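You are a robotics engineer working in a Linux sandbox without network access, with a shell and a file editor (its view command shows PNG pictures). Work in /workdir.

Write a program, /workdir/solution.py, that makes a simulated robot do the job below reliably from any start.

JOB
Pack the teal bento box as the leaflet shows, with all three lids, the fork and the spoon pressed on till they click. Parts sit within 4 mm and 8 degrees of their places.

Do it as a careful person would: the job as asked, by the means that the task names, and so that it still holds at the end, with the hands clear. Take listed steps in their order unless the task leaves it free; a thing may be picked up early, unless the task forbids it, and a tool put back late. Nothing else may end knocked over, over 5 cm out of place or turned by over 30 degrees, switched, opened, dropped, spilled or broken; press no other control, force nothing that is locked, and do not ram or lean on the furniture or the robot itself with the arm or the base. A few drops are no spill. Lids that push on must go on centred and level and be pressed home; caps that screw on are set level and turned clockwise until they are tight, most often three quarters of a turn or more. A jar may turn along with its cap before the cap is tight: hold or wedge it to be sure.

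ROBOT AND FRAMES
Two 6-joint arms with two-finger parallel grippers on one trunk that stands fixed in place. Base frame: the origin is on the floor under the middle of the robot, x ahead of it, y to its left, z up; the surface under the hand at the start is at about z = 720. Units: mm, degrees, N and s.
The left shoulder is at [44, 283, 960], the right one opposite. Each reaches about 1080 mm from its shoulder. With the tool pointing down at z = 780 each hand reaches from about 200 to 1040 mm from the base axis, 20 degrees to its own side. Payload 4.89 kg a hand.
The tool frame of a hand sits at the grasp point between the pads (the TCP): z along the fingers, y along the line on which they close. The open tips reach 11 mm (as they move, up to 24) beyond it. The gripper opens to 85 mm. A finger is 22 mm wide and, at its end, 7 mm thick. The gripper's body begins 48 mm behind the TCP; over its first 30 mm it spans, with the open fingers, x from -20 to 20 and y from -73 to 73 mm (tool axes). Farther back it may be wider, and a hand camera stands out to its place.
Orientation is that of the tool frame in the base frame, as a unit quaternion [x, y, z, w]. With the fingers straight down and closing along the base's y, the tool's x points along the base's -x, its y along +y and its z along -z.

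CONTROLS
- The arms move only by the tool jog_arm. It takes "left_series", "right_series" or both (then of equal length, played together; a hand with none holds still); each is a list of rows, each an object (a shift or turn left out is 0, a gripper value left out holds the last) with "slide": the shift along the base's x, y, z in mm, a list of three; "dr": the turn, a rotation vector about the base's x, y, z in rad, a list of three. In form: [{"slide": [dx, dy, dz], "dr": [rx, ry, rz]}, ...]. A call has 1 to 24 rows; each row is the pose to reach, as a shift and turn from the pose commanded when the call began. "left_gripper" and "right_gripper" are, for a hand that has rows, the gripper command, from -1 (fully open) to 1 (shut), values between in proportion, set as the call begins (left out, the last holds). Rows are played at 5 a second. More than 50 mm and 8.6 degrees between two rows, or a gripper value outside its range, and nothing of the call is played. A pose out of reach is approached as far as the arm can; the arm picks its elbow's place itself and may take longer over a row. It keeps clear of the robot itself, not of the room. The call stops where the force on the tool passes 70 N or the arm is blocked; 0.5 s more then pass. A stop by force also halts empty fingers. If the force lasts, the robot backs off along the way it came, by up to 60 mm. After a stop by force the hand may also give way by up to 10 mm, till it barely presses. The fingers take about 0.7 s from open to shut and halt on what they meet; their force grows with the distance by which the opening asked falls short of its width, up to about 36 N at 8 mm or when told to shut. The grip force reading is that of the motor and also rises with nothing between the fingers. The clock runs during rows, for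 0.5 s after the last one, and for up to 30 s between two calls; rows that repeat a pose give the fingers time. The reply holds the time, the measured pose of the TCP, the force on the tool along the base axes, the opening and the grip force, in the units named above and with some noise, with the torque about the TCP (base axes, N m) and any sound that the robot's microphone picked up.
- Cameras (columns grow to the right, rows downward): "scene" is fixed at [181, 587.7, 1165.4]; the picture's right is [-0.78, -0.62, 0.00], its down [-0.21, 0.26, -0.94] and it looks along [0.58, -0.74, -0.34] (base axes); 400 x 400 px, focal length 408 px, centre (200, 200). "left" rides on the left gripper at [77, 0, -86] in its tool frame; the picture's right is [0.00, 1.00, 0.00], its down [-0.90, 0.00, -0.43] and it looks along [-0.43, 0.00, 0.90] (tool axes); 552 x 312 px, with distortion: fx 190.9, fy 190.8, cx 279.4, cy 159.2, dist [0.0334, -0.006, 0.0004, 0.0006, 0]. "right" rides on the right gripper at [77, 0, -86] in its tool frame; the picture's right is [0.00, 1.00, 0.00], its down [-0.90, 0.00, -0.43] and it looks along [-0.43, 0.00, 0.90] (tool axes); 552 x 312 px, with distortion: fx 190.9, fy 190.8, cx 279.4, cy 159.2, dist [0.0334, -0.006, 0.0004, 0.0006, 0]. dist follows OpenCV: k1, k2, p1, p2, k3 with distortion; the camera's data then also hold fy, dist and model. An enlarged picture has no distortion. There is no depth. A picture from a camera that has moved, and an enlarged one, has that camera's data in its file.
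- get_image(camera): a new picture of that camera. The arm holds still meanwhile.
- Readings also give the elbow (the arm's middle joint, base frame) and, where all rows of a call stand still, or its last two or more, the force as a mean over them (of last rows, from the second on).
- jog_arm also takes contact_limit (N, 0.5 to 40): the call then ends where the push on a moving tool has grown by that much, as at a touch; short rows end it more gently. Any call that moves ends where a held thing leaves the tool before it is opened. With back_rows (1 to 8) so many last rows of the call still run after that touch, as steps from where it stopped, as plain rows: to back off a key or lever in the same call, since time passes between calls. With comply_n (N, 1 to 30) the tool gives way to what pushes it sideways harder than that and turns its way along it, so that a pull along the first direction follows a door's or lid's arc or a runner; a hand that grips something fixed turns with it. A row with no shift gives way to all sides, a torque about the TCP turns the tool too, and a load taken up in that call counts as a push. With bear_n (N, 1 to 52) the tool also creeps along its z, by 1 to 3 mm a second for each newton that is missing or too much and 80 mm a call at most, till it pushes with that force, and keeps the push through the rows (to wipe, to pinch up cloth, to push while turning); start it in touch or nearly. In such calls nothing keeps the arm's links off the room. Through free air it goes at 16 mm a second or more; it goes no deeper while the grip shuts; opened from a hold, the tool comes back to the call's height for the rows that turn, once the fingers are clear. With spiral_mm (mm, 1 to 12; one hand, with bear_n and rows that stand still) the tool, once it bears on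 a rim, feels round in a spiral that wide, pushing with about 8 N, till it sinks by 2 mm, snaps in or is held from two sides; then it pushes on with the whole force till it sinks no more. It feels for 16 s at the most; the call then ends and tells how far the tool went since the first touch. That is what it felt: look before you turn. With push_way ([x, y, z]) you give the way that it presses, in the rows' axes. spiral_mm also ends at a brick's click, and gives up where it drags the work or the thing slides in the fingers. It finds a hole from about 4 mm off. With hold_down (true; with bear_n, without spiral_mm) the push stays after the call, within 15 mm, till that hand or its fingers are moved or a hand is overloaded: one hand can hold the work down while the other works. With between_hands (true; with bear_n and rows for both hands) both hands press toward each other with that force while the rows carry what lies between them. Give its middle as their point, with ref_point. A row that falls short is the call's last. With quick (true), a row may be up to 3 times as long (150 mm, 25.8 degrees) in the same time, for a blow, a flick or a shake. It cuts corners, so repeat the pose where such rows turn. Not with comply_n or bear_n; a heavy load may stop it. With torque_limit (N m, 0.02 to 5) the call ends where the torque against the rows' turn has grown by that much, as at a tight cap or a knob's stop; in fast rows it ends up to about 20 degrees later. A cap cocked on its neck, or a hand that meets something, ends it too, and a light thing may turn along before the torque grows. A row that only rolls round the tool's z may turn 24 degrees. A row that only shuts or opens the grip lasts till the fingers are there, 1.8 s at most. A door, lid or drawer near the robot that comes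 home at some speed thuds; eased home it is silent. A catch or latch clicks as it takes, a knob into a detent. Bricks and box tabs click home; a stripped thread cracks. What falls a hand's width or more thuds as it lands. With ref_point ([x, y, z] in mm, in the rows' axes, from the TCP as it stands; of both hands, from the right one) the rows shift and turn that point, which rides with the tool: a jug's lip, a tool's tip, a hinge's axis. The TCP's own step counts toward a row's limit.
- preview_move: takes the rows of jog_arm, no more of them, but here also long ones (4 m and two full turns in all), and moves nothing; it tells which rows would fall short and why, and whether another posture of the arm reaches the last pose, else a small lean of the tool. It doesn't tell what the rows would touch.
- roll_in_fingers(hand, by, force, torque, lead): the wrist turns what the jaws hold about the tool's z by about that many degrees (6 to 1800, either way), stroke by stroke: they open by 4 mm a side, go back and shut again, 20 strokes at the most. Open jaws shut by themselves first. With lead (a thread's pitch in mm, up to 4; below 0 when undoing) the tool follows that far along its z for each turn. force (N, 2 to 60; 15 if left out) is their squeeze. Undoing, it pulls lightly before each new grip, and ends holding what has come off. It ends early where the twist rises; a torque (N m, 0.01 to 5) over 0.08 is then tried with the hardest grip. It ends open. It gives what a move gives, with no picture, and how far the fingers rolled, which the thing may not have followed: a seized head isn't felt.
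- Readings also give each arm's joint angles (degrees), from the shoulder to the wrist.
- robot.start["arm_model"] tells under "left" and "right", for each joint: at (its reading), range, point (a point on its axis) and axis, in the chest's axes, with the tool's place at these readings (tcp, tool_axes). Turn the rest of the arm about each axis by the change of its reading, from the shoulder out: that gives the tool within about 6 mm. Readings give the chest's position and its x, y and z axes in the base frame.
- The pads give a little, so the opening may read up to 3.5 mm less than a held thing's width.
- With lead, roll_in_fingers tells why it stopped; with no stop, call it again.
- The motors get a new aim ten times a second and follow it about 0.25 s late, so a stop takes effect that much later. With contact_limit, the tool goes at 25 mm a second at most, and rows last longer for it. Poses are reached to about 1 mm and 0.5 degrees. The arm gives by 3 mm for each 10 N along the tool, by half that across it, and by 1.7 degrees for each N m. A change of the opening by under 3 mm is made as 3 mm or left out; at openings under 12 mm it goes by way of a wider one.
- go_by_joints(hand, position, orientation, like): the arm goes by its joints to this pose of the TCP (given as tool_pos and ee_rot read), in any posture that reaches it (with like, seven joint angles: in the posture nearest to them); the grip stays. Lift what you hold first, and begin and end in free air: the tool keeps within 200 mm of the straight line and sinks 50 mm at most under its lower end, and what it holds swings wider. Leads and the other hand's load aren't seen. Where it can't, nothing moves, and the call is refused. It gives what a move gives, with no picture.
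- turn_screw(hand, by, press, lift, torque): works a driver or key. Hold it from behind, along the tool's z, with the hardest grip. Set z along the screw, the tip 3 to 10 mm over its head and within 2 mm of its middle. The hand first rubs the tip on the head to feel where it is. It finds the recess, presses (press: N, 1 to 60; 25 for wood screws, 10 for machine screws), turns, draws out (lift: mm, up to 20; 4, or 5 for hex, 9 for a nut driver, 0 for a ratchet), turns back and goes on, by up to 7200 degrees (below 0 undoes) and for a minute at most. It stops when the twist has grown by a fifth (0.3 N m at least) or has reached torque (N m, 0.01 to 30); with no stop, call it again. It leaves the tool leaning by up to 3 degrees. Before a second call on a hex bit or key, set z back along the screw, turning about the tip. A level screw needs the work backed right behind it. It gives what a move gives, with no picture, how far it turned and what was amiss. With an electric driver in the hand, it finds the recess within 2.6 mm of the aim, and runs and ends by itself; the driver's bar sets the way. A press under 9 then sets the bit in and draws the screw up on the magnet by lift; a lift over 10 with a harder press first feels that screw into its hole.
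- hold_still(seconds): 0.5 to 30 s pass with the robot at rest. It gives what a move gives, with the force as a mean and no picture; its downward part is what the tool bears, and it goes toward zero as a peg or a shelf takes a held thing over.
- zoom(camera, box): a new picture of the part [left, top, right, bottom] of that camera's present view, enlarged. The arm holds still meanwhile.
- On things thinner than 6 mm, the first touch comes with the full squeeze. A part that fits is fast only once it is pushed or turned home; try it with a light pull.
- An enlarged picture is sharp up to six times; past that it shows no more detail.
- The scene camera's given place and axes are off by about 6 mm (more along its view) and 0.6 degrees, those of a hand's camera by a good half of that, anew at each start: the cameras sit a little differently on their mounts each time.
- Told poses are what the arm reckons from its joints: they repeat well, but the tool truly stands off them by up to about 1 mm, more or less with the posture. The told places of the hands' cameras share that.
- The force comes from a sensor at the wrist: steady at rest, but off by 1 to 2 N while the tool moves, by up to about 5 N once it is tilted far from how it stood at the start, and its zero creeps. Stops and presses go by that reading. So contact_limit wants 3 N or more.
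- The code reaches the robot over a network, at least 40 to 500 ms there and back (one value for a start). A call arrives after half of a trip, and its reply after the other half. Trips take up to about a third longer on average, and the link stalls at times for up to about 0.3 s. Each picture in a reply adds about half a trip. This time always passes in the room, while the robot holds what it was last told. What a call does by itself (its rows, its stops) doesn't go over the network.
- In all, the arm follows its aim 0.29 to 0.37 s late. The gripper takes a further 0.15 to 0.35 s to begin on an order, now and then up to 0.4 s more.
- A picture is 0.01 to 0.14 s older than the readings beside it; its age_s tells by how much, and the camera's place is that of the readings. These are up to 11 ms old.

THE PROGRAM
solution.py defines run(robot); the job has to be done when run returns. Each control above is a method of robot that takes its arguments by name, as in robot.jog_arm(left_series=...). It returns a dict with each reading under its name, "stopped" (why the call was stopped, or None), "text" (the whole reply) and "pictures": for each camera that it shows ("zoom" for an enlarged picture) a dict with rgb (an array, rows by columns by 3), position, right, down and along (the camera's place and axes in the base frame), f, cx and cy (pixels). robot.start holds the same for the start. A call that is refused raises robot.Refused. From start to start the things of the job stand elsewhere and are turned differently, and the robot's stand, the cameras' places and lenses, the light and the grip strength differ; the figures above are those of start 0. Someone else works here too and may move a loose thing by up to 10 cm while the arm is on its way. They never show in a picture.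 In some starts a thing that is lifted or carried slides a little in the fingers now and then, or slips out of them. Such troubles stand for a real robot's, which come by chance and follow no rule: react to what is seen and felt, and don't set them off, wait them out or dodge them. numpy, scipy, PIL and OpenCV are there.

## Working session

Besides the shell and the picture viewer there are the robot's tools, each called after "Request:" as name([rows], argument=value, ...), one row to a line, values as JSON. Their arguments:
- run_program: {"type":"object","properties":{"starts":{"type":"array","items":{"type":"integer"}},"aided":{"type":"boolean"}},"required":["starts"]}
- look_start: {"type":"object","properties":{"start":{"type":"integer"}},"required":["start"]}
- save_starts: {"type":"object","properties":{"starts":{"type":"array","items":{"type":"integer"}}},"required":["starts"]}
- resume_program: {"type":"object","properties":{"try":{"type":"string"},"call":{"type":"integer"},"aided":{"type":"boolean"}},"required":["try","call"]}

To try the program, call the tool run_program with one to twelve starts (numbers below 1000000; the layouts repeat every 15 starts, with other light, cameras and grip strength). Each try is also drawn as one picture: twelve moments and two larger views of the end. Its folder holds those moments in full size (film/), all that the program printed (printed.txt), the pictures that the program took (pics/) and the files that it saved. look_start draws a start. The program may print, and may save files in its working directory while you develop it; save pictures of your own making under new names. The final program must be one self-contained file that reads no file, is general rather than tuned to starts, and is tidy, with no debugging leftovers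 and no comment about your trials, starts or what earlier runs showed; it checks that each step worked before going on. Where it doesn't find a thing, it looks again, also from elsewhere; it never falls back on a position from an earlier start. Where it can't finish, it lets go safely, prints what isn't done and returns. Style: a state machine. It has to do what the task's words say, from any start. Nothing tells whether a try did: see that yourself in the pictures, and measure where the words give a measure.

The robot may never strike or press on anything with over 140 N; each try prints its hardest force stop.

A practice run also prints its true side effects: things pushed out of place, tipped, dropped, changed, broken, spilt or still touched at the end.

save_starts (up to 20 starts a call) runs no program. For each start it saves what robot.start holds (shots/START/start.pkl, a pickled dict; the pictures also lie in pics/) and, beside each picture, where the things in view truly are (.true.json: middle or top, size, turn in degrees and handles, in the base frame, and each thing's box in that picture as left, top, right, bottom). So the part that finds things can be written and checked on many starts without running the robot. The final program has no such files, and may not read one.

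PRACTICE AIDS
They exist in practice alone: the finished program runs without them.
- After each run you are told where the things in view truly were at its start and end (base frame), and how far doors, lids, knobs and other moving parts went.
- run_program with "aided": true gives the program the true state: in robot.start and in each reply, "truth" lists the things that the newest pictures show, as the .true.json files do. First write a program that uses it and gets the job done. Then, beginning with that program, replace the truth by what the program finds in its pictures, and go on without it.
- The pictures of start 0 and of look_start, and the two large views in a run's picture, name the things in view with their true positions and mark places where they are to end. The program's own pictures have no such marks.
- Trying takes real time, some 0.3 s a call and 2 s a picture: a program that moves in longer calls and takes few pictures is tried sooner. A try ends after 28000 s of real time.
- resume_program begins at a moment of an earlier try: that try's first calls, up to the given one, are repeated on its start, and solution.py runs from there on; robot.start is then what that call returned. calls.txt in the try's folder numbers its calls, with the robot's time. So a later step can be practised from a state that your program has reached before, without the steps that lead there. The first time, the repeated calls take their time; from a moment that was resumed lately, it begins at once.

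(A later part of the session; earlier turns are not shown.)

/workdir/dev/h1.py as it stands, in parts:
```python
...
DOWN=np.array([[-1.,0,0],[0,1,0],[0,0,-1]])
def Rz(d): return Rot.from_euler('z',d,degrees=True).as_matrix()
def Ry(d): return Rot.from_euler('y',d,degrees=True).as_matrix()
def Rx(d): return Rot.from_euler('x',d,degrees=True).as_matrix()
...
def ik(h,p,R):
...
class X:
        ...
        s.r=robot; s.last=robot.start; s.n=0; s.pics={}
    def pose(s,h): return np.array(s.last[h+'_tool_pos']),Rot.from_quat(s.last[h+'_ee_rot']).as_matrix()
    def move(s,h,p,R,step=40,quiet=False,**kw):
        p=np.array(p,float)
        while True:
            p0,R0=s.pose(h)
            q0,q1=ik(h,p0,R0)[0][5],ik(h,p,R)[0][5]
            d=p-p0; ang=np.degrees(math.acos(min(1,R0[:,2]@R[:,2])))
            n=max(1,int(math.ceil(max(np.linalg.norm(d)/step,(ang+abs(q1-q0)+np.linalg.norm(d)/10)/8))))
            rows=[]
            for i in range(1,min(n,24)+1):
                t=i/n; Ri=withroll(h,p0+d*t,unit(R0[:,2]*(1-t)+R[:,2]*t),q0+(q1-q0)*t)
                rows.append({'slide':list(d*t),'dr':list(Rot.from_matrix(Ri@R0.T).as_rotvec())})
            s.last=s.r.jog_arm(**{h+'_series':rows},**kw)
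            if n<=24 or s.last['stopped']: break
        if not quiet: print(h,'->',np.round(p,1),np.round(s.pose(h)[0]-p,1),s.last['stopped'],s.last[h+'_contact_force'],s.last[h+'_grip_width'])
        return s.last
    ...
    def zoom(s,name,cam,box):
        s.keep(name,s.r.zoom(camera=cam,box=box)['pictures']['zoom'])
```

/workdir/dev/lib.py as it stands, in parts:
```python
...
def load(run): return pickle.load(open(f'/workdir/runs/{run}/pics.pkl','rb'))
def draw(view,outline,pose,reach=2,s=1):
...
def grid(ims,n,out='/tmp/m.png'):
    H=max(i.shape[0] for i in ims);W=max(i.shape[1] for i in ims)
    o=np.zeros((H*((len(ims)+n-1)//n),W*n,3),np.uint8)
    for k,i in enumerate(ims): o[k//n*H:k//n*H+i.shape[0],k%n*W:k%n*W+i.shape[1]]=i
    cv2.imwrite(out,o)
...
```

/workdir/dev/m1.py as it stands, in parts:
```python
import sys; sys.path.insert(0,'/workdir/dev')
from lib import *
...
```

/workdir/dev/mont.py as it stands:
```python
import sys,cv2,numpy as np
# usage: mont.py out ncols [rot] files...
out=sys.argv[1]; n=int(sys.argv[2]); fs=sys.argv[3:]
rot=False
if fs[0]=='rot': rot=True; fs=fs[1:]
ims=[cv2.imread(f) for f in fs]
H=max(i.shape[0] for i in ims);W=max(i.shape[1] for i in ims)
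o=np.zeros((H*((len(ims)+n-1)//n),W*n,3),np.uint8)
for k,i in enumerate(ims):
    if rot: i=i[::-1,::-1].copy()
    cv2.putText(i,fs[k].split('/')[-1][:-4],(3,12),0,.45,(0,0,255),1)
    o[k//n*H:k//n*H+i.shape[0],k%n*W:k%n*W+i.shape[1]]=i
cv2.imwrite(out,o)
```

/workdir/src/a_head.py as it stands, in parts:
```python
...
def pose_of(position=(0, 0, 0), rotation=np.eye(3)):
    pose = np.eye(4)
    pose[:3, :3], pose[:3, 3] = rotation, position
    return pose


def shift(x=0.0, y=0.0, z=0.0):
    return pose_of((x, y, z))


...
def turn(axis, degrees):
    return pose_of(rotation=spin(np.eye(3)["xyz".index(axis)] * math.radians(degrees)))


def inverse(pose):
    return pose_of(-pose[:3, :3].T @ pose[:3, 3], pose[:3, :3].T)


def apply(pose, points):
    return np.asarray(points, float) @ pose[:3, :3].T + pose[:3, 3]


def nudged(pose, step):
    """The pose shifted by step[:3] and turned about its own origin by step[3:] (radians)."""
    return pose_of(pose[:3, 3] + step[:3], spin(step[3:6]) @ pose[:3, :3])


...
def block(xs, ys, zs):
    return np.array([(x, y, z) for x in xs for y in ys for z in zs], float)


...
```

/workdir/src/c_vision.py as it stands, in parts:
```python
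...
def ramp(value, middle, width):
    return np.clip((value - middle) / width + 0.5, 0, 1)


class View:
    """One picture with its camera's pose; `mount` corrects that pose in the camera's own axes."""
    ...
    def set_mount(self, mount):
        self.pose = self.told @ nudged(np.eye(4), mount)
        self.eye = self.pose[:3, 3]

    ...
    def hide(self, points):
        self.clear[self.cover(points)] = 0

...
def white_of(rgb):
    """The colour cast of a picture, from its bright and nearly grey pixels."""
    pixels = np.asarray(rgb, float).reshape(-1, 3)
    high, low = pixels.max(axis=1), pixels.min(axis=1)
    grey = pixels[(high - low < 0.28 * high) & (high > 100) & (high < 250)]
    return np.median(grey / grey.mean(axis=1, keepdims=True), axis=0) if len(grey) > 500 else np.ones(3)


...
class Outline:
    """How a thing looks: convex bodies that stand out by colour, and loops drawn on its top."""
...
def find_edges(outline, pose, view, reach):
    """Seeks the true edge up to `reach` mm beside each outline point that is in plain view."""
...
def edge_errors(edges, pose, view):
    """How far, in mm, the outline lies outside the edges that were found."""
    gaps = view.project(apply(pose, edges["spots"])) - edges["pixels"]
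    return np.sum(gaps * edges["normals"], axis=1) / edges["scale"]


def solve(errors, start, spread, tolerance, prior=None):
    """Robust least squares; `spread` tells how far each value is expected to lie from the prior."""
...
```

View /tmp/m.png

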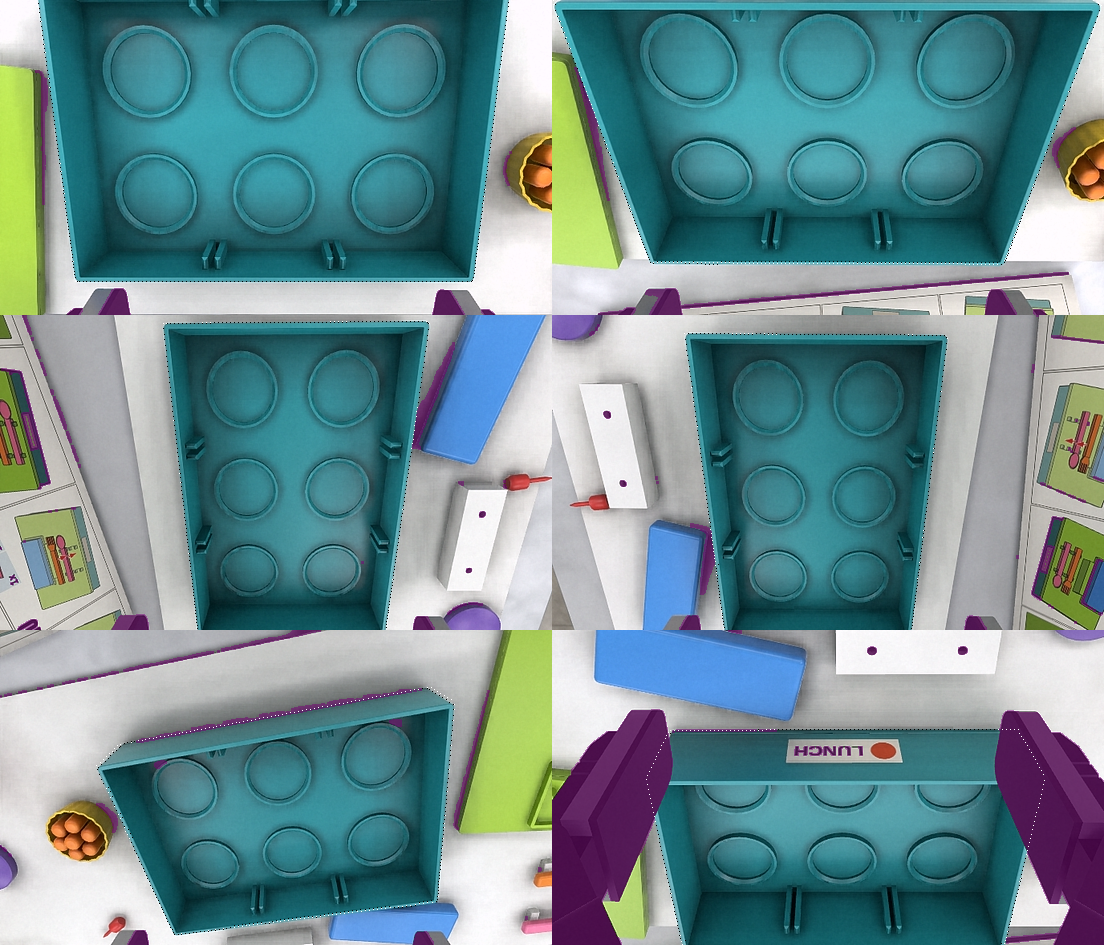

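```bash
cd /workdir; cat dev/h1.py > solution.py; cat >> solution.py <<'EOF'
def run(robot):
    x=X(robot)
    f=[t for t in robot.start['truth'] if 'fork' in t['name']][0]['centre']
    c=np.array([f[0]+100,f[1]+275,765.])
    T={(t['name'],tuple(t['centre'])):t for t in robot.start['truth']}
    def view(h,name,c,yaw,tilt,dist,box,g=-1,roll=0):
        for k in range(30):
            R=Rz(yaw)@Ry(tilt)@Rx(roll)@DOWN
            al=R@np.array([-0.43,0,0.903])
            p=c-al*dist-R@np.array([77,0,-86.])
            if ik(h,p,R)[1]>12: break
            tilt-=3
        if ik(h,p,R)[1]<12: print('skip',name); return
        x.move(h,p,R,quiet=True,**{h+'_gripper':g}); x.last=robot.jog_arm(**{h+'_series':[{}]*2}); x.zoom(name,h,box)
    x.move('left',[450,400,1000],DOWN,quiet=True)
    B=[140,85,420,243]
    for h,sg in(('right',-1),('left',1)):
        view(h,h[0]+'b0',c,0,15,270,B)
        view(h,h[0]+'b1',c,-sg*80,10,330,B)
        view(h,h[0]+'b2',c,-sg*150,10,300,B,g=0)
        view(h,h[0]+'b3',c,-sg*30,-20,280,B,g=1)
        view(h,h[0]+'b4',c,0,0,420,B,roll=-sg*25)
        view(h,h[0]+'b5',c,sg*60,25,330,B,g=-.3)
        view(h,h[0]+'b6',c,0,-25,300,B)
        x.zoom(h[0]+'f',h,[190,175,260,235])
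        x.move(h,[450,sg*400,1000],DOWN,quiet=True)
    pickle.dump(list(T.values()),open('truth.pkl','wb'))
EOF
```

```text
(no output)
```

Request:
run_program(starts=[0,2,14], aided=true)

```text
start 0: the program ran to its end; ended at 71 s after 41 calls; force stops 0; side effects: none; picture: runs/011_start0/film.png
truly, at the start (base frame, mm): green box divider middle [817.0, 215.0, 747.0], turned -90.0 degrees; green box divider middle [817.0, 180.0, 747.0], turned -90.0 degrees; tofu spread pot middle [937.0, 151.0, 739.0], turned 167.0 degrees; pepper spread pot middle [895.0, 61.0, 743.0], turned -179.0 degrees; green broccoli cup middle [699.0, 211.0, 747.0], turned -168.0 degrees; yellow carrot cup middle [817.0, -12.0, 747.0], turned -21.0 degrees; pinwheel wrap middle [652.0, 137.0, 742.0], turned 86.0 degrees; red food pick middle [606.0, -187.0, 735.0], turned 97.0 degrees; pinwheel wrap middle [631.0, 55.0, 742.0], turned 63.0 degrees; red food pick middle [699.0, 17.0, 735.0], turned 34.0 degrees; blue ice pack middle [664.0, -265.0, 738.0], turned -104.0 degrees; purple pot lid middle [795.0, 101.0, 734.0], turned -39.0 degrees; purple pot lid middle [622.0, -41.0, 734.0], turned -10.0 degrees; green bento lid middle [825.0, -448.0, 746.0], turned 83.0 degrees; orange lunch fork middle [697.0, -456.0, 741.0], turned -90.0 degrees; pink lunch spoon middle [637.0, -456.0, 741.0], turned -90.0 degrees
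truly, at the end (base frame, mm): green box divider middle [817.0, 215.0, 747.0], turned -90.0 degrees; green box divider middle [817.0, 180.0, 747.0], turned -90.0 degrees; tofu spread pot middle [937.0, 151.0, 739.0], turned 167.0 degrees; pepper spread pot middle [895.0, 61.0, 743.0], turned -179.0 degrees; green broccoli cup middle [699.0, 211.0, 747.0], turned -168.0 degrees; yellow carrot cup middle [817.0, -12.0, 747.0], turned -21.0 degrees; pinwheel wrap middle [652.0, 137.0, 742.0], turned 86.0 degrees; red food pick middle [606.0, -187.0, 735.0], turned 97.0 degrees; pinwheel wrap middle [631.0, 55.0, 742.0], turned 63.0 degrees; red food pick middle [699.0, 17.0, 735.0], turned 34.0 degrees; blue ice pack middle [664.0, -265.0, 738.0], turned -104.0 degrees; purple pot lid middle [795.0, 101.0, 734.0], turned -39.0 degrees; purple pot lid middle [622.0, -41.0, 734.0], turned -10.0 degrees; green bento lid middle [825.0, -448.0, 746.0], turned 83.0 degrees; orange lunch fork middle [697.0, -456.0, 741.0], turned -90.0 degrees; pink lunch spoon middle [637.0, -456.0, 741.0], turned -90.0 degrees
skip lb2
skip lb5

start 2: the program ran to its end; ended at 92 s after 47 calls; force stops 0; side effects: none; picture: runs/011_start2/film.png
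truly, at the start (base frame, mm): green box divider middle [817.0, 365.0, 747.0], turned -90.0 degrees; green box divider middle [817.0, 330.0, 747.0], turned -90.0 degrees; tofu spread pot middle [714.0, 245.0, 743.0], turned -101.0 degrees; pepper spread pot middle [909.0, 161.0, 743.0], turned -14.0 degrees; green broccoli cup middle [835.0, 238.0, 747.0], turned -147.0 degrees; yellow carrot cup middle [797.0, 165.0, 747.0], turned -90.0 degrees; pinwheel wrap middle [611.0, 295.0, 742.0], turned -12.0 degrees; red food pick middle [706.0, 318.0, 735.0], turned 95.0 degrees; pinwheel wrap middle [706.0, 128.0, 742.0], turned -155.0 degrees; red food pick middle [778.0, -164.0, 735.0], turned 107.0 degrees; blue ice pack middle [607.0, -122.0, 738.0], turned 71.0 degrees; purple pot lid middle [914.0, 252.0, 734.0], turned 177.0 degrees; purple pot lid middle [609.0, 108.0, 734.0], turned 92.0 degrees; green bento lid middle [848.0, -373.0, 746.0], turned 95.0 degrees; orange lunch fork middle [697.0, -306.0, 741.0], turned -90.0 degrees; pink lunch spoon middle [637.0, -306.0, 741.0], turned -90.0 degrees
truly, at the end (base frame, mm): green box divider middle [817.0, 365.0, 747.0], turned -90.0 degrees; green box divider middle [817.0, 330.0, 747.0], turned -90.0 degrees; tofu spread pot middle [714.0, 245.0, 743.0], turned -101.0 degrees; pepper spread pot middle [909.0, 161.0, 743.0], turned -14.0 degrees; green broccoli cup middle [835.0, 238.0, 747.0], turned -147.0 degrees; yellow carrot cup middle [797.0, 165.0, 747.0], turned -90.0 degrees; pinwheel wrap middle [611.0, 295.0, 742.0], turned -12.0 degrees; red food pick middle [706.0, 318.0, 735.0], turned 95.0 degrees; pinwheel wrap middle [706.0, 128.0, 742.0], turned -155.0 degrees; blue ice pack middle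 [607.0, -122.0, 738.0], turned 71.0 degrees; purple pot lid middle [914.0, 252.0, 734.0], turned 177.0 degrees; purple pot lid middle [609.0, 108.0, 734.0], turned 92.0 degrees; green bento lid middle [848.0, -373.0, 746.0], turned 95.0 degrees; orange lunch fork middle [697.0, -306.0, 741.0], turned -90.0 degrees; pink lunch spoon middle [637.0, -306.0, 741.0], turned -90.0 degrees; black sign middle [618.0, -615.0, 762.0], turned -90.0 degrees

start 14: the program ran to its end; ended at 80 s after 47 calls; force stops 0; side effects: none; picture: runs/011_start14/film.png
truly, at the start (base frame, mm): green box divider middle [817.0, 415.0, 747.0], turned -90.0 degrees; green box divider middle [817.0, 380.0, 747.0], turned -90.0 degrees; tofu spread pot middle [939.0, 293.0, 739.0], turned -23.0 degrees; pepper spread pot middle [877.0, 215.0, 743.0], turned -90.0 degrees; green broccoli cup middle [797.0, 310.0, 747.0], turned -90.0 degrees; yellow carrot cup middle [797.0, 215.0, 747.0], turned -90.0 degrees; pinwheel wrap middle [717.0, 310.0, 742.0], turned -90.0 degrees; pinwheel wrap middle [704.0, 224.0, 742.0], turned -30.0 degrees; red food pick middle [565.0, 86.0, 726.0], turned -169.0 degrees; blue ice pack middle [604.0, -73.0, 738.0], turned -44.0 degrees; purple pot lid middle [650.0, 343.0, 734.0], turned -103.0 degrees; purple pot lid middle [615.0, 207.0, 734.0], turned 37.0 degrees; green bento lid middle [829.0, -260.0, 746.0], turned -90.0 degrees; orange lunch fork middle [697.0, -256.0, 741.0], turned -90.0 degrees; pink lunch spoon middle [637.0, -256.0, 741.0], turned -90.0 degrees; white prep board middle [757.0, 20.0, 736.0], turned -90.0 degrees
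truly, at the end (base frame, mm): green box divider middle [817.0, 415.0, 747.0], turned -90.0 degrees; green box divider middle [817.0, 380.0, 747.0], turned -90.0 degrees; tofu spread pot middle [939.0, 293.0, 739.0], turned -23.0 degrees; pepper spread pot middle [877.0, 215.0, 743.0], turned -90.0 degrees; green broccoli cup middle [797.0, 310.0, 747.0], turned -90.0 degrees; yellow carrot cup middle [797.0, 215.0, 747.0], turned -90.0 degrees; pinwheel wrap middle [717.0, 310.0, 742.0], turned -90.0 degrees; pinwheel wrap middle [704.0, 224.0, 742.0], turned -30.0 degrees; red food pick middle [565.0, 86.0, 726.0], turned -169.0 degrees; blue ice pack middle [604.0, -73.0, 738.0], turned -44.0 degrees; purple pot lid middle [650.0, 343.0, 734.0], turned -103.0 degrees; purple pot lid middle [615.0, 207.0, 734.0], turned 37.0 degrees; green bento lid middle [829.0, -260.0, 746.0], turned -90.0 degrees; orange lunch fork middle [697.0, -256.0, 741.0], turned -90.0 degrees; pink lunch spoon middle [637.0, -256.0, 741.0], turned -90.0 degrees; black sign middle [618.0, -565.0, 762.0], turned -90.0 degrees
```

```bash
cd /workdir; python3 dev/mont.py /tmp/m.png 3 runs/011_start14/{rf,rb0,rb2,lb3,lb4,lb6}.png
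```

```text
(no output)
```

View /tmp/m.png

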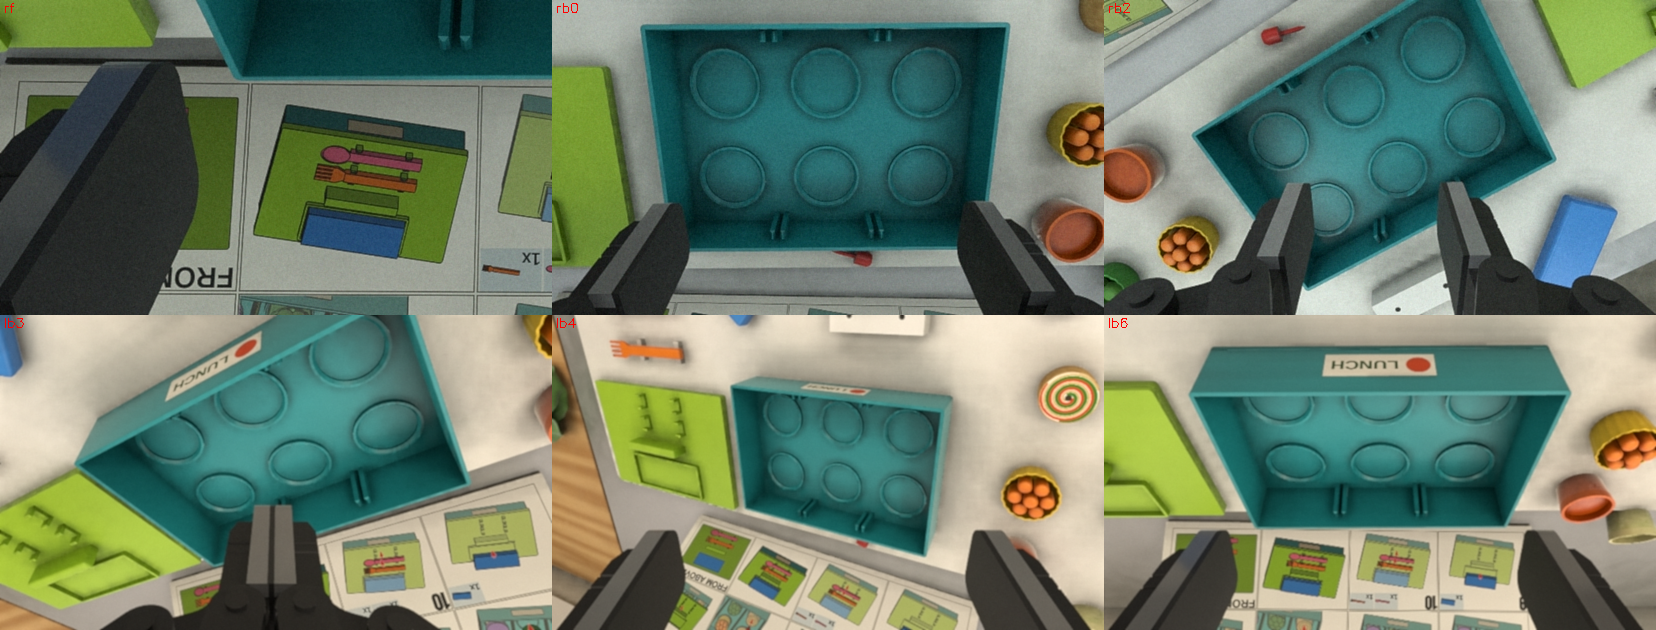

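```bash
cd /workdir; cat > dev/m2.py <<'EOF'
import sys; sys.path.insert(0,'/workdir/dev')
from lib import *
from scipy.optimize import least_squares
def tool(p,h): s=p['state']; return pose_of(s[h+'_tool_pos'],Rotation.from_quat(s[h+'_ee_rot']).as_matrix())
def tip(w): return 24.1-53.5*(1-math.cos(math.asin((w/2-5)/57.15)))+0.2
def pad(w,sg,dy=0,t=7,hx=11,dz=0,rc=4):
    a=np.linspace(0,np.pi/2,5); z=tip(w)+dz
    prof=[(s*(hx-rc+rc*np.cos(k)),z-rc+rc*np.sin(k)) for s in(1,-1) for k in a]+[(hx,z-37),(-hx,z-37)]
    return np.array([(x,sg*y,zz) for x,zz in prof for y in(w/2+dy,w/2+dy+t)])
COLOURS['dark']=(0,1,0,1)
cams=[]
for s in (0,2,14):
    P=load(f'011_start{s}');T=pickle.load(open(f'runs/011_start{s}/truth.pkl','rb'))
    f=[t for t in T if 'fork' in t['name']][0]['centre']
    for h in('right','left'):
        ks=[k for k in P if k[0]==h[0]]
        M=[inverse(tool(P[k],h))@View(P[k],np.zeros(6)).told for k in ks]
        Mm=pose_of(np.mean([m[:3,3] for m in M],0),Rotation.from_matrix([m[:3,:3] for m in M]).mean().as_matrix())
        if len(sys.argv)>1: print(s,h,Mm[:3,3],np.std([m[:3,3] for m in M],0),Rotation.from_matrix(Mm[:3,:3]).as_euler('xyz',True),[P[k]['state'][h+'_grip_width'] for k in ks])
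        vs=[]
        for k in ks:
            v=View(P[k],np.zeros(6),white_of(P[ks[0]]['rgb'])); v.w=P[k]['state'][h+'_grip_width']; v.tool=v.told@inverse(Mm); v.k=k
            hue,sa,va=cv2.split(v.hsv); v.masks[('dark',)]=ramp(-sa,-.33,.15)*ramp(-va,-.52,.1)
            v.masks[('dark',)]=np.maximum(v.masks[('dark',)],ramp(-va,-.13,.04))
            vs.append(v)
        cams.append(dict(vs=vs,c=np.array([f[0]+100,f[1]+275,729.]),m=np.zeros(6),b=np.zeros(4),name=(s,h)))
g0=np.array([80,115,45,0,7,11,0,4.,1.]); g=g0.copy()
def boxo(g): return Outline(('teal',),[block((-g[0],g[0]),(-g[1],g[1]),(0,g[2]))])
def fo(g,w): return Outline(('dark',),[pad(w,1,*g[3:8]),pad(w,-1,*g[3:8])])
def bpose(c,b): return shift(*(c['c']+b[:3]))@turn('z',b[3])
def hid(v,full):
    v.clear[:]=1
    for sg in(1,-1):
        z=tip(v.w); y=v.w/2
        v.hide(apply(v.tool,block((-9,9),(sg*(y+6),sg*(y+15)),(z-4,z-40))))
        v.hide(apply(v.tool,block((-19,19),(sg*(y-2),sg*(y+34)),(z-34,z-70))))
        if full: v.hide(apply(v.tool,block((-13,13),(sg*(y-2),sg*(y+9)),(z+2,z-40))))
def lin(mk,g,spots):
    V0=np.vstack(mk(g).bodies); W=np.zeros((len(spots),len(V0)))
    for i,s in enumerate(spots):
        a=np.argmin(np.linalg.norm(V0-s,axis=1)); u=V0-V0[a]; t=np.clip(u@(s-V0[a])/(np.sum(u*u,1)+1e-9),0,1)
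        j=np.argmin(np.linalg.norm(V0[a]+t[:,None]*u-s,axis=1)); W[i,a]+=1-t[j]; W[i,j]+=t[j]
    return np.array([W@(np.vstack(mk(g+1e-3*e).bodies)-V0)/1e-3 for e in np.eye(len(g))])
for it,reach in enumerate((9,7,5,3,2,1.5,1,1)):
    for c in cams:
        c['E']=[]
        for v in c['vs']:
            v.set_mount(c['m']); hid(v,True); e=find_edges(boxo(g),bpose(c,c['b']),v,reach); e['D']=lin(boxo,g,e['spots'])
            hid(v,False); e2=find_edges(fo(g,v.w),v.tool,v,reach); e2['D']=lin(lambda g:fo(g,v.w),g,e2['spots']); c['E'].append((e,e2))
    def err(x,parts=False):
        out=[];gg=x[:9]
        for i,c in enumerate(cams):
            m=x[9+10*i:15+10*i];b=x[15+10*i:19+10*i]
            for v,(e,e2) in zip(c['vs'],c['E']):
                v.set_mount(m); f0=v.focal; v.focal=f0*gg[8]
                for ee,po in((e,bpose(c,b)),(e2,v.tool)):
                    q=dict(ee); q['spots']=ee['spots']+np.tensordot(gg-g,ee['D'],1); out.append(edge_errors(q,po,v))
                v.focal=f0
        return out if parts else np.concatenate(out)
    x=np.r_[g,np.concatenate([np.r_[c['m'],c['b']] for c in cams])]
    sp=np.r_[np.array([3,3,3,1,1,1,2,2,1e-6])*(1 if it>2 else 1e-3),np.tile([5,5,5,.01,.01,.01,10,10,.01,2],len(cams))]
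    x=solve(err,x,sp,reach/2,np.r_[g0,np.zeros(len(x)-9)])
    R=err(x,True)
    g=x[:9].copy()
    for i,c in enumerate(cams): c['m']=x[9+10*i:15+10*i];c['b']=x[15+10*i:19+10*i]
print('g',g)
k=0
for c in cams:
    n=len(c['vs'])*2
    print(c['name'],c['m'][:3],np.degrees(c['m'][3:]),c['b'],' '.join('%.2f/%.2f'%(np.median(abs(R[k+j])) if len(R[k+j]) else 9,np.median(abs(R[k+j+1]))) for j in range(0,n,2))); k+=n
c=cams[4]
grid([draw(v,fo(g,v.w),v.tool,1) for v in [c['vs'][-1],c['vs'][0],c['vs'][2],cams[5]['vs'][3]]],2)
pickle.dump({c['name']:(c['m'],c['b'],c['c']) for c in cams},open('/tmp/cal.pkl','wb'))
EOF
python3 dev/m2.py v
```

```text
0 right [ 76.61   0.5  -85.89] [0.39 0.63 0.21] [-25.52  -0.01  90.06] [85.1, 85.1, 42.9, 0.0, 85.1, 55.0, 85.1, 85.1]
0 left [ 77.35   0.32 -86.69] [0.27 0.34 0.15] [-25.53  -0.02  90.04] [85.1, 85.1, 0.0, 85.1, 85.1, 85.1]
2 right [ 76.41   0.42 -85.77] [0.36 0.52 0.27] [-25.5   -0.01  89.96] [85.3, 85.3, 42.1, 0.0, 85.3, 55.1, 85.3, 85.3]
2 left [ 76.92   0.4  -86.6 ] [0.37 0.47 0.19] [-25.52   0.01  89.97] [85.3, 85.3, 42.4, 0.0, 85.3, 55.1, 85.3, 85.3]
14 right [ 77.34  -0.61 -86.16] [0.62 1.04 0.2 ] [-25.44  -0.02  90.03] [85.2, 85.2, 42.3, 0.0, 85.2, 55.3, 85.2, 85.2]
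14 left [ 76.54  -0.84 -86.42] [0.7  0.86 0.26] [-25.49   0.01  90.02] [85.2, 85.2, 42.3, 0.0, 85.2, 55.3, 85.2, 85.2]
g [ 78.6  113.44  47.81  -0.     6.6   10.94   0.85   4.69   1.  ]
(0, 'right') [-1.59 -1.   -3.13] [-0.03 -0.28 -0.14] [0.4  2.43 0.   0.  ] 0.11/0.12 0.16/0.09 0.10/0.07 0.27/0.04 0.35/0.15 0.13/0.06 0.18/0.17 0.09/0.16
(0, 'left') [ 5.36 -0.55  2.16] [0.3  0.02 0.04] [0.72 1.91 0.   0.16] 0.93/0.06 0.53/0.07 0.25/0.23 0.30/0.02 0.67/0.02 1.30/0.05
(2, 'right') [-2.72 -2.97  0.6 ] [-0.13  0.2  -0.1 ] [0.49 1.69 0.   0.05] 0.18/0.17 0.16/0.14 0.19/0.06 0.17/0.05 0.39/0.10 0.10/0.03 0.21/0.13 0.12/0.08
(2, 'left') [-2.52 -3.81  3.64] [0.07 0.21 0.1 ] [0.9  2.1  0.   0.03] 0.14/0.06 0.23/0.03 0.13/0.12 0.30/0.26 0.44/0.06 0.19/0.10 0.73/0.04 0.77/0.09
(14, 'right') [2.56 3.56 2.76] [ 0.09 -0.21  0.37] [-0.83 -0.12  0.   -0.08] 0.11/0.09 0.11/0.12 0.08/0.08 0.36/0.22 0.84/0.21 0.12/0.10 0.29/0.20 0.04/0.18
(14, 'left') [3.04 0.25 7.9 ] [ 0.25 -0.69  0.16] [ 0.34  0.17 -0.   -0.04] 0.20/0.11 0.25/0.19 0.12/0.10 0.37/0.10 0.42/0.16 0.12/0.09 0.33/0.19 0.15/0.11
```

View /tmp/m.png

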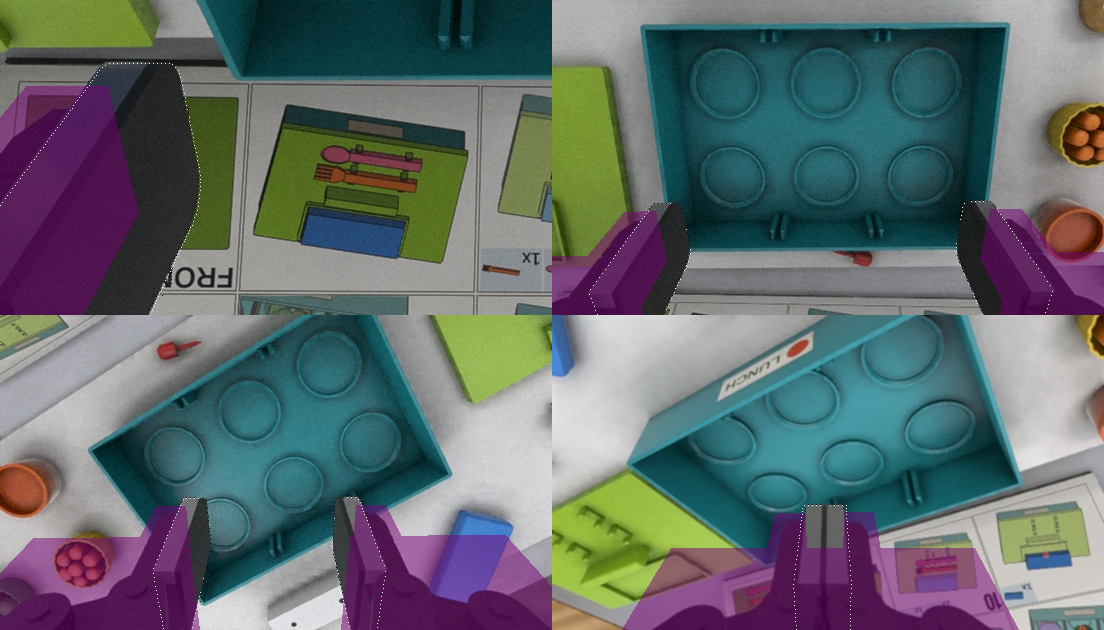

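```bash
cd /workdir; cat > dev/m3.py <<'EOF'
import sys; sys.path.insert(0,'/workdir/dev')
from lib import *
def tool(p,h): s=p['state']; return pose_of(s[h+'_tool_pos'],Rotation.from_quat(s[h+'_ee_rot']).as_matrix())
for run in ('011_start0','011_start14'):
  P=load(run)
  for h in('right','left'):
    A=[];b=[]
    for k in P:
        if k[0]!=h[0]: continue
        T=tool(P[k],h); v=View(P[k],np.zeros(6))
        R=v.told[:3,:3]@Rotation.from_euler('xyz',[-25.5,0,90],True).as_matrix().T
        d=v.eye-T[:3,3]; A.append(np.hstack([R,np.eye(3)])); b.append(d)
        print(run[4:],k,T[:3,3],d-R@[77,0,-86],P[k]['state'][h+'_joint angles'])
    A=np.vstack(A);b=np.concatenate(b);x=np.linalg.lstsq(A,b)[0];print(x,np.std(A@x-b))
EOF
python3 dev/m3.py; sed -i 's/\[3,3,3,1,1,1,2,2,1e-6\]/[3,3,3,1,1,1,2,2,.02]/' dev/m2.py; python3 dev/m2.py
```

```text
start0 rb0 [ 800.4 -180.9  927.5] [ 0.57  0.97 -0.02] [7.4, 52.9, 0.0, 41.5, 79.6, 88.1, 7.0]
start0 rb1 [ 791.9 -207.5  985.2] [0.27 0.88 0.11] [9.1, 41.5, 0.0, 55.5, 93.6, 99.4, -70.3]
start0 rb2 [ 813.8 -190.9  956.1] [ 0.21  1.19 -0.33] [9.1, 39.6, 0.0, 66.3, 113.9, 96.2, -141.7]
start0 rb3 [ 712.4 -230.1  906.8] [0.25 0.98 0.18] [1.5, 25.0, 0.0, 102.9, 145.7, 80.6, -26.9]
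start0 rb4 [ 692.7 -304.5 1031.1] [0.6  0.88 0.07] [-11.1, 19.3, 0.0, 85.8, 99.9, 65.4, -12.1]
start0 rb5 [ 812.3 -207.9  984.8] [ 0.39  0.82 -0.14] [-0.7, 47.3, 0.0, 45.7, 79.8, 68.9, 56.8]
start0 rb6 [ 672.5 -180.9  910.7] [0.25 0.57 0.08] [11.4, 23.0, 0.0, 109.0, 156.2, 95.0, 10.6]
start0 rf [ 672.5 -180.9  910.7] [0.25 0.57 0.08] [11.4, 23.0, 0.0, 109.0, 156.2, 95.0, 10.6]
[ 76.86  -0.07 -86.17   0.28   0.89  -0.15] 0.14244623685836466
start0 lb0 [ 741.5 -180.5  917.7] [-0.42  0.62  0.65] [33.9, 66.0, 0.0, 21.4, 92.4, 93.6, 33.7]
start0 lb1 [782.5 -99.4 970.7] [-0.51  0.79  0.43] [25.9, 62.0, 0.0, 21.1, 86.1, 85.8, -54.0]
start0 lb3 [ 711.9 -132.2  906.7] [-0.24  0.61  0.79] [31.4, 46.3, 0.0, 66.8, 133.0, 90.4, 1.3]
start0 lb4 [ 694.1  -57.  1031. ] [-0.49  0.58  0.66] [20.1, 34.5, 0.0, 66.7, 110.3, 66.7, 22.1]
start0 lb6 [ 671.3 -180.6  911.2] [-0.26  0.25  0.67] [39.8, 48.3, 0.0, 63.4, 131.4, 105.3, 36.8]
start0 lf [ 671.3 -180.6  911.2] [-0.26  0.25  0.67] [39.8, 48.3, 0.0, 63.4, 131.4, 105.3, 36.8]
[ 77.12  -0.19 -85.84  -0.25   0.66   0.81] 0.12662334119178556
start14 rb0 [783.5  19.1 926.8] [-0.71 -1.36  0.17] [21.2, 62.7, 0.0, 23.6, 78.0, 86.6, 21.0]
start14 rb1 [789.3 -19.3 983. ] [-0.73 -0.94 -0.16] [21.3, 55.2, 0.0, 30.9, 82.6, 96.2, -58.5]
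start14 rb2 [813.9   9.8 956.3] [-0.91 -1.33 -0.03] [23.0, 54.7, 0.0, 38.4, 98.9, 97.8, -127.3]
start14 rb3 [712.6 -30.6 906.9] [-0.7  -1.   -0.25] [19.5, 34.3, 0.0, 88.2, 142.0, 86.4, -10.0]
start14 rb4 [ 692.9 -104.7 1031.1] [-0.61 -1.44 -0.33] [7.1, 24.5, 0.0, 80.4, 108.1, 65.4, 7.7]
start14 rb5 [812.8  -7.2 984.5] [-0.68 -1.53 -0.36] [13.1, 60.0, 0.0, 23.5, 75.8, 66.3, 71.7]
start14 rb6 [671.3  18.7 910.9] [-0.59 -1.46 -0.09] [29.2, 34.4, 0.0, 89.4, 145.9, 101.7, 26.7]
start14 rf [671.3  18.7 910.9] [-0.59 -1.46 -0.09] [29.2, 34.4, 0.0, 89.4, 145.9, 101.7, 26.7]
[ 76.79  -0.02 -86.05  -0.8   -1.33  -0.2 ] 0.12874693565363485
start14 lb0 [791.6  19.6 927.6] [ 0.42 -1.13  0.47] [18.4, 63.1, 0.0, 22.3, 74.1, 86.4, 17.9]
start14 lb1 [791.7  45.2 985.1] [ 0.17 -1.67  0.62] [20.3, 54.7, 0.0, 31.5, 81.1, 98.7, -59.1]
start14 lb2 [813.6  28.6 956.1] [ 0.04 -1.15  0.55] [20.7, 50.6, 0.0, 46.2, 103.1, 98.1, -130.2]
start14 lb3 [712.3  67.7 906.7] [ 0.1  -1.53  0.74] [16.5, 32.1, 0.0, 92.1, 143.8, 85.5, -12.8]
start14 lb4 [ 693.7  143.4 1030.9] [ 0.4  -1.27  0.66] [3.6, 23.0, 0.0, 82.4, 106.9, 65.1, 3.7]
start14 lb5 [811.9  45.2 984.5] [ 0.4  -1.34  0.46] [10.6, 56.1, 0.0, 30.5, 77.6, 66.7, 69.1]
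start14 lb6 [672.2  19.8 911.3] [ 0.27 -1.44  0.5 ] [26.3, 31.8, 0.0, 94.0, 148.5, 101.0, 24.1]
start14 lf [672.2  19.8 911.3] [ 0.27 -1.44  0.5 ] [26.3, 31.8, 0.0, 94.0, 148.5, 101.0, 24.1]
[ 76.87  -0.12 -86.19   0.23  -1.3    0.37] 0.10186943896882093
g [ 79.37 114.71  47.71   0.07   6.51  11.02   0.98   4.89   0.99]
(0, 'right') [-1.53 -1.01 -1.82] [-0.01 -0.29 -0.1 ] [ 0.36  2.57 -0.   -0.04] 0.08/0.07 0.12/0.07 0.07/0.07 0.08/0.04 0.14/0.10 0.08/0.06 0.19/0.11 0.11/0.11
(0, 'left') [ 5.42 -0.45  3.8 ] [ 0.42 -0.    0.07] [0.32 1.25 0.   0.14] 0.20/0.03 0.21/0.03 0.21/0.31 0.47/0.08 0.44/0.06 1.14/0.08
(2, 'right') [-2.72 -3.    1.92] [-0.11  0.2  -0.07] [0.44 1.77 0.   0.03] 0.08/0.13 0.13/0.09 0.12/0.07 0.08/0.05 0.20/0.08 0.08/0.05 0.14/0.09 0.16/0.03
(2, 'left') [-2.42 -3.82  5.  ] [0.11 0.18 0.13] [ 0.87  2.06  0.   -0.03] 0.07/0.06 0.14/0.03 0.08/0.10 0.13/0.25 0.17/0.06 0.16/0.12 0.36/0.05 0.80/0.08
(14, 'right') [2.54 3.56 4.15] [ 0.1  -0.19  0.41] [-0.85 -0.08 -0.   -0.09] 0.07/0.12 0.08/0.15 0.06/0.07 0.11/0.17 0.57/0.21 0.06/0.10 0.17/0.22 0.07/0.21
(14, 'left') [3.02 0.18 9.52] [ 0.26 -0.68  0.18] [ 0.3   0.07  0.   -0.09] 0.09/0.08 0.14/0.13 0.07/0.08 0.10/0.14 0.19/0.08 0.05/0.06 0.18/0.12 0.20/0.05
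```

```bash
cd /workdir; python3 - <<'EOF'
s=open('dev/m2.py').read()
s=s.replace("v.tool=v.told@inverse(Mm); v.k=k","v.tool=v.told@inverse(pose_of([77,0,-86],Rotation.from_euler('xyz',[-25.5,0,90],True).as_matrix())); v.tool[:3,3]=tool(P[k],h)[:3,3]; v.told[:3,3]=apply(v.tool,[77,0,-86]); v.k=k; v.f0=v.focal")
s=s.replace("m=np.zeros(6),b","m=np.zeros(10),b")
s=s.replace("m=x[9+10*i:15+10*i];b=x[15+10*i:19+10*i]","m=x[9+14*i:19+14*i];b=x[19+14*i:23+14*i]")
s=s.replace("c['m']=x[9+10*i:15+10*i];c['b']=x[15+10*i:19+10*i]","c['m']=x[9+14*i:19+14*i];c['b']=x[19+14*i:23+14*i]")
s=s.replace("; f0=v.focal; v.focal=f0*gg[8]","").replace("                v.focal=f0\n","")
s=s.replace("[5,5,5,.01,.01,.01,10,10,.01,2]","[5,5,5,.01,.01,.01,.02,K,C,C,10,10,.01,2]")
s=s.replace("np.degrees(c['m'][3:])","np.degrees(c['m'][3:6]),c['m'][6:]*100")
s=s.replace("cams=[]","""cams=[]
K,C=float(sys.argv[1]),float(sys.argv[2])
def set_mount(self,m):
    self.pose=self.told@nudged(np.eye(4),m[:6]); self.eye=self.pose[:3,3]; self.lens=m[6:] if len(m)>6 else np.zeros(4)
def project(self,points):
    local=(points-self.eye)@self.pose[:3,:3]; u=local[...,:2]/np.maximum(local[...,2:],5.)
    return (u*(1+self.lens[0]+self.lens[1]*np.minimum((u*u).sum(-1,keepdims=True),1))+self.lens[2:4])*self.focal+self.centre
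View.set_mount=set_mount; View.project=project
""").replace("if len(sys.argv)>1: print","if 0: print")
open('dev/m2.py','w').write(s)
EOF
python3 dev/m2.py 1e-6 1e-6 & python3 dev/m2.py .05 .02 > /tmp/o2; wait; cat /tmp/o2
```

```text
g [ 79.2  114.25  48.     0.15   6.62  10.99   0.72   4.65   1.  ]
(0, 'right') [-0.99 -0.74 -2.93] [-0.   -0.39 -0.18] [-0.79 -0.    0.   -0.  ] [0.06 1.57 0.   0.04] 0.10/0.04 0.10/0.06 0.06/0.07 0.19/0.09 0.42/0.03 0.12/0.02 0.22/0.04 0.07/0.02
(0, 'left') [ 5.54 -0.8   1.71] [ 0.21  0.01 -0.08] [-0.57 -0.    0.    0.  ] [1.09 1.09 0.   0.21] 0.54/0.08 0.33/0.06 0.14/0.25 0.18/0.03 0.53/0.05 1.09/0.01
(2, 'right') [-2.05 -2.51  1.17] [-0.08  0.12 -0.06] [-0.86 -0.    0.   -0.  ] [0.05 1.15 0.   0.01] 0.12/0.09 0.10/0.04 0.09/0.08 0.30/0.03 0.43/0.06 0.11/0.05 0.15/0.06 0.16/0.03
(2, 'left') [-1.78 -3.55  3.53] [0.06 0.11 0.15] [-0.93  0.   -0.   -0.  ] [ 1.06  1.52  0.   -0.05] 0.19/0.08 0.18/0.07 0.15/0.12 0.23/0.26 0.46/0.08 0.11/0.10 0.23/0.07 0.52/0.07
(14, 'right') [1.37 2.93 3.74] [-0.05  0.01  0.37] [-1.14 -0.   -0.   -0.  ] [-0.04  1.19  0.   -0.03] 0.10/0.07 0.11/0.05 0.07/0.10 0.17/0.14 0.48/0.10 0.17/0.05 0.17/0.09 0.19/0.11
(14, 'left') [1.63 0.77 9.4 ] [ 0.28 -0.45  0.15] [-1.58  0.   -0.   -0.  ] [ 0.06  1.36  0.   -0.02] 0.09/0.10 0.14/0.08 0.13/0.07 0.37/0.19 0.44/0.06 0.12/0.05 0.20/0.07 0.21/0.05
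g [ 79.32 114.48  48.39   0.06   6.57  11.     0.79   4.76   1.  ]
(0, 'right') [-0.93 -0.8  -2.02] [ 0.37 -0.37 -0.16] [-1.27 -0.74  0.07 -0.74] [ 0.07  1.56 -0.    0.02] 0.12/0.03 0.10/0.05 0.11/0.05 0.13/0.06 0.36/0.03 0.12/0.02 0.19/0.04 0.05/0.02
(0, 'left') [ 5.18 -1.08  2.21] [ 0.45 -0.14 -0.06] [-0.79 -0.12 -0.59 -0.69] [1.66 1.06 0.   0.22] 0.32/0.07 0.26/0.05 0.18/0.23 0.27/0.04 0.45/0.04 0.72/0.02
(2, 'right') [-1.99 -2.54  2.26] [ 0.19  0.11 -0.04] [-1.31 -1.48  0.02 -0.55] [ 0.07  1.14  0.   -0.01] 0.11/0.09 0.09/0.05 0.07/0.05 0.33/0.03 0.41/0.06 0.13/0.06 0.15/0.07 0.11/0.03
(2, 'left') [-1.83 -3.57  4.36] [0.36 0.08 0.12] [-1.46 -0.35 -0.07 -0.6 ] [ 1.07  1.52  0.   -0.02] 0.21/0.07 0.14/0.06 0.15/0.07 0.19/0.22 0.39/0.07 0.11/0.13 0.20/0.07 0.51/0.05
(14, 'right') [1.46 2.88 4.61] [ 0.39 -0.01  0.42] [-1.52 -1.12  0.02 -0.87] [-0.03  1.18  0.   -0.09] 0.11/0.06 0.11/0.06 0.08/0.09 0.14/0.14 0.43/0.09 0.12/0.04 0.15/0.09 0.14/0.09
(14, 'left') [ 1.55  0.7  10.15] [ 0.66 -0.44  0.11] [-2.04 -0.45 -0.03 -0.75] [ 0.07  1.38 -0.    0.04] 0.08/0.09 0.12/0.06 0.12/0.08 0.33/0.17 0.34/0.05 0.13/0.04 0.19/0.06 0.19/0.04
```

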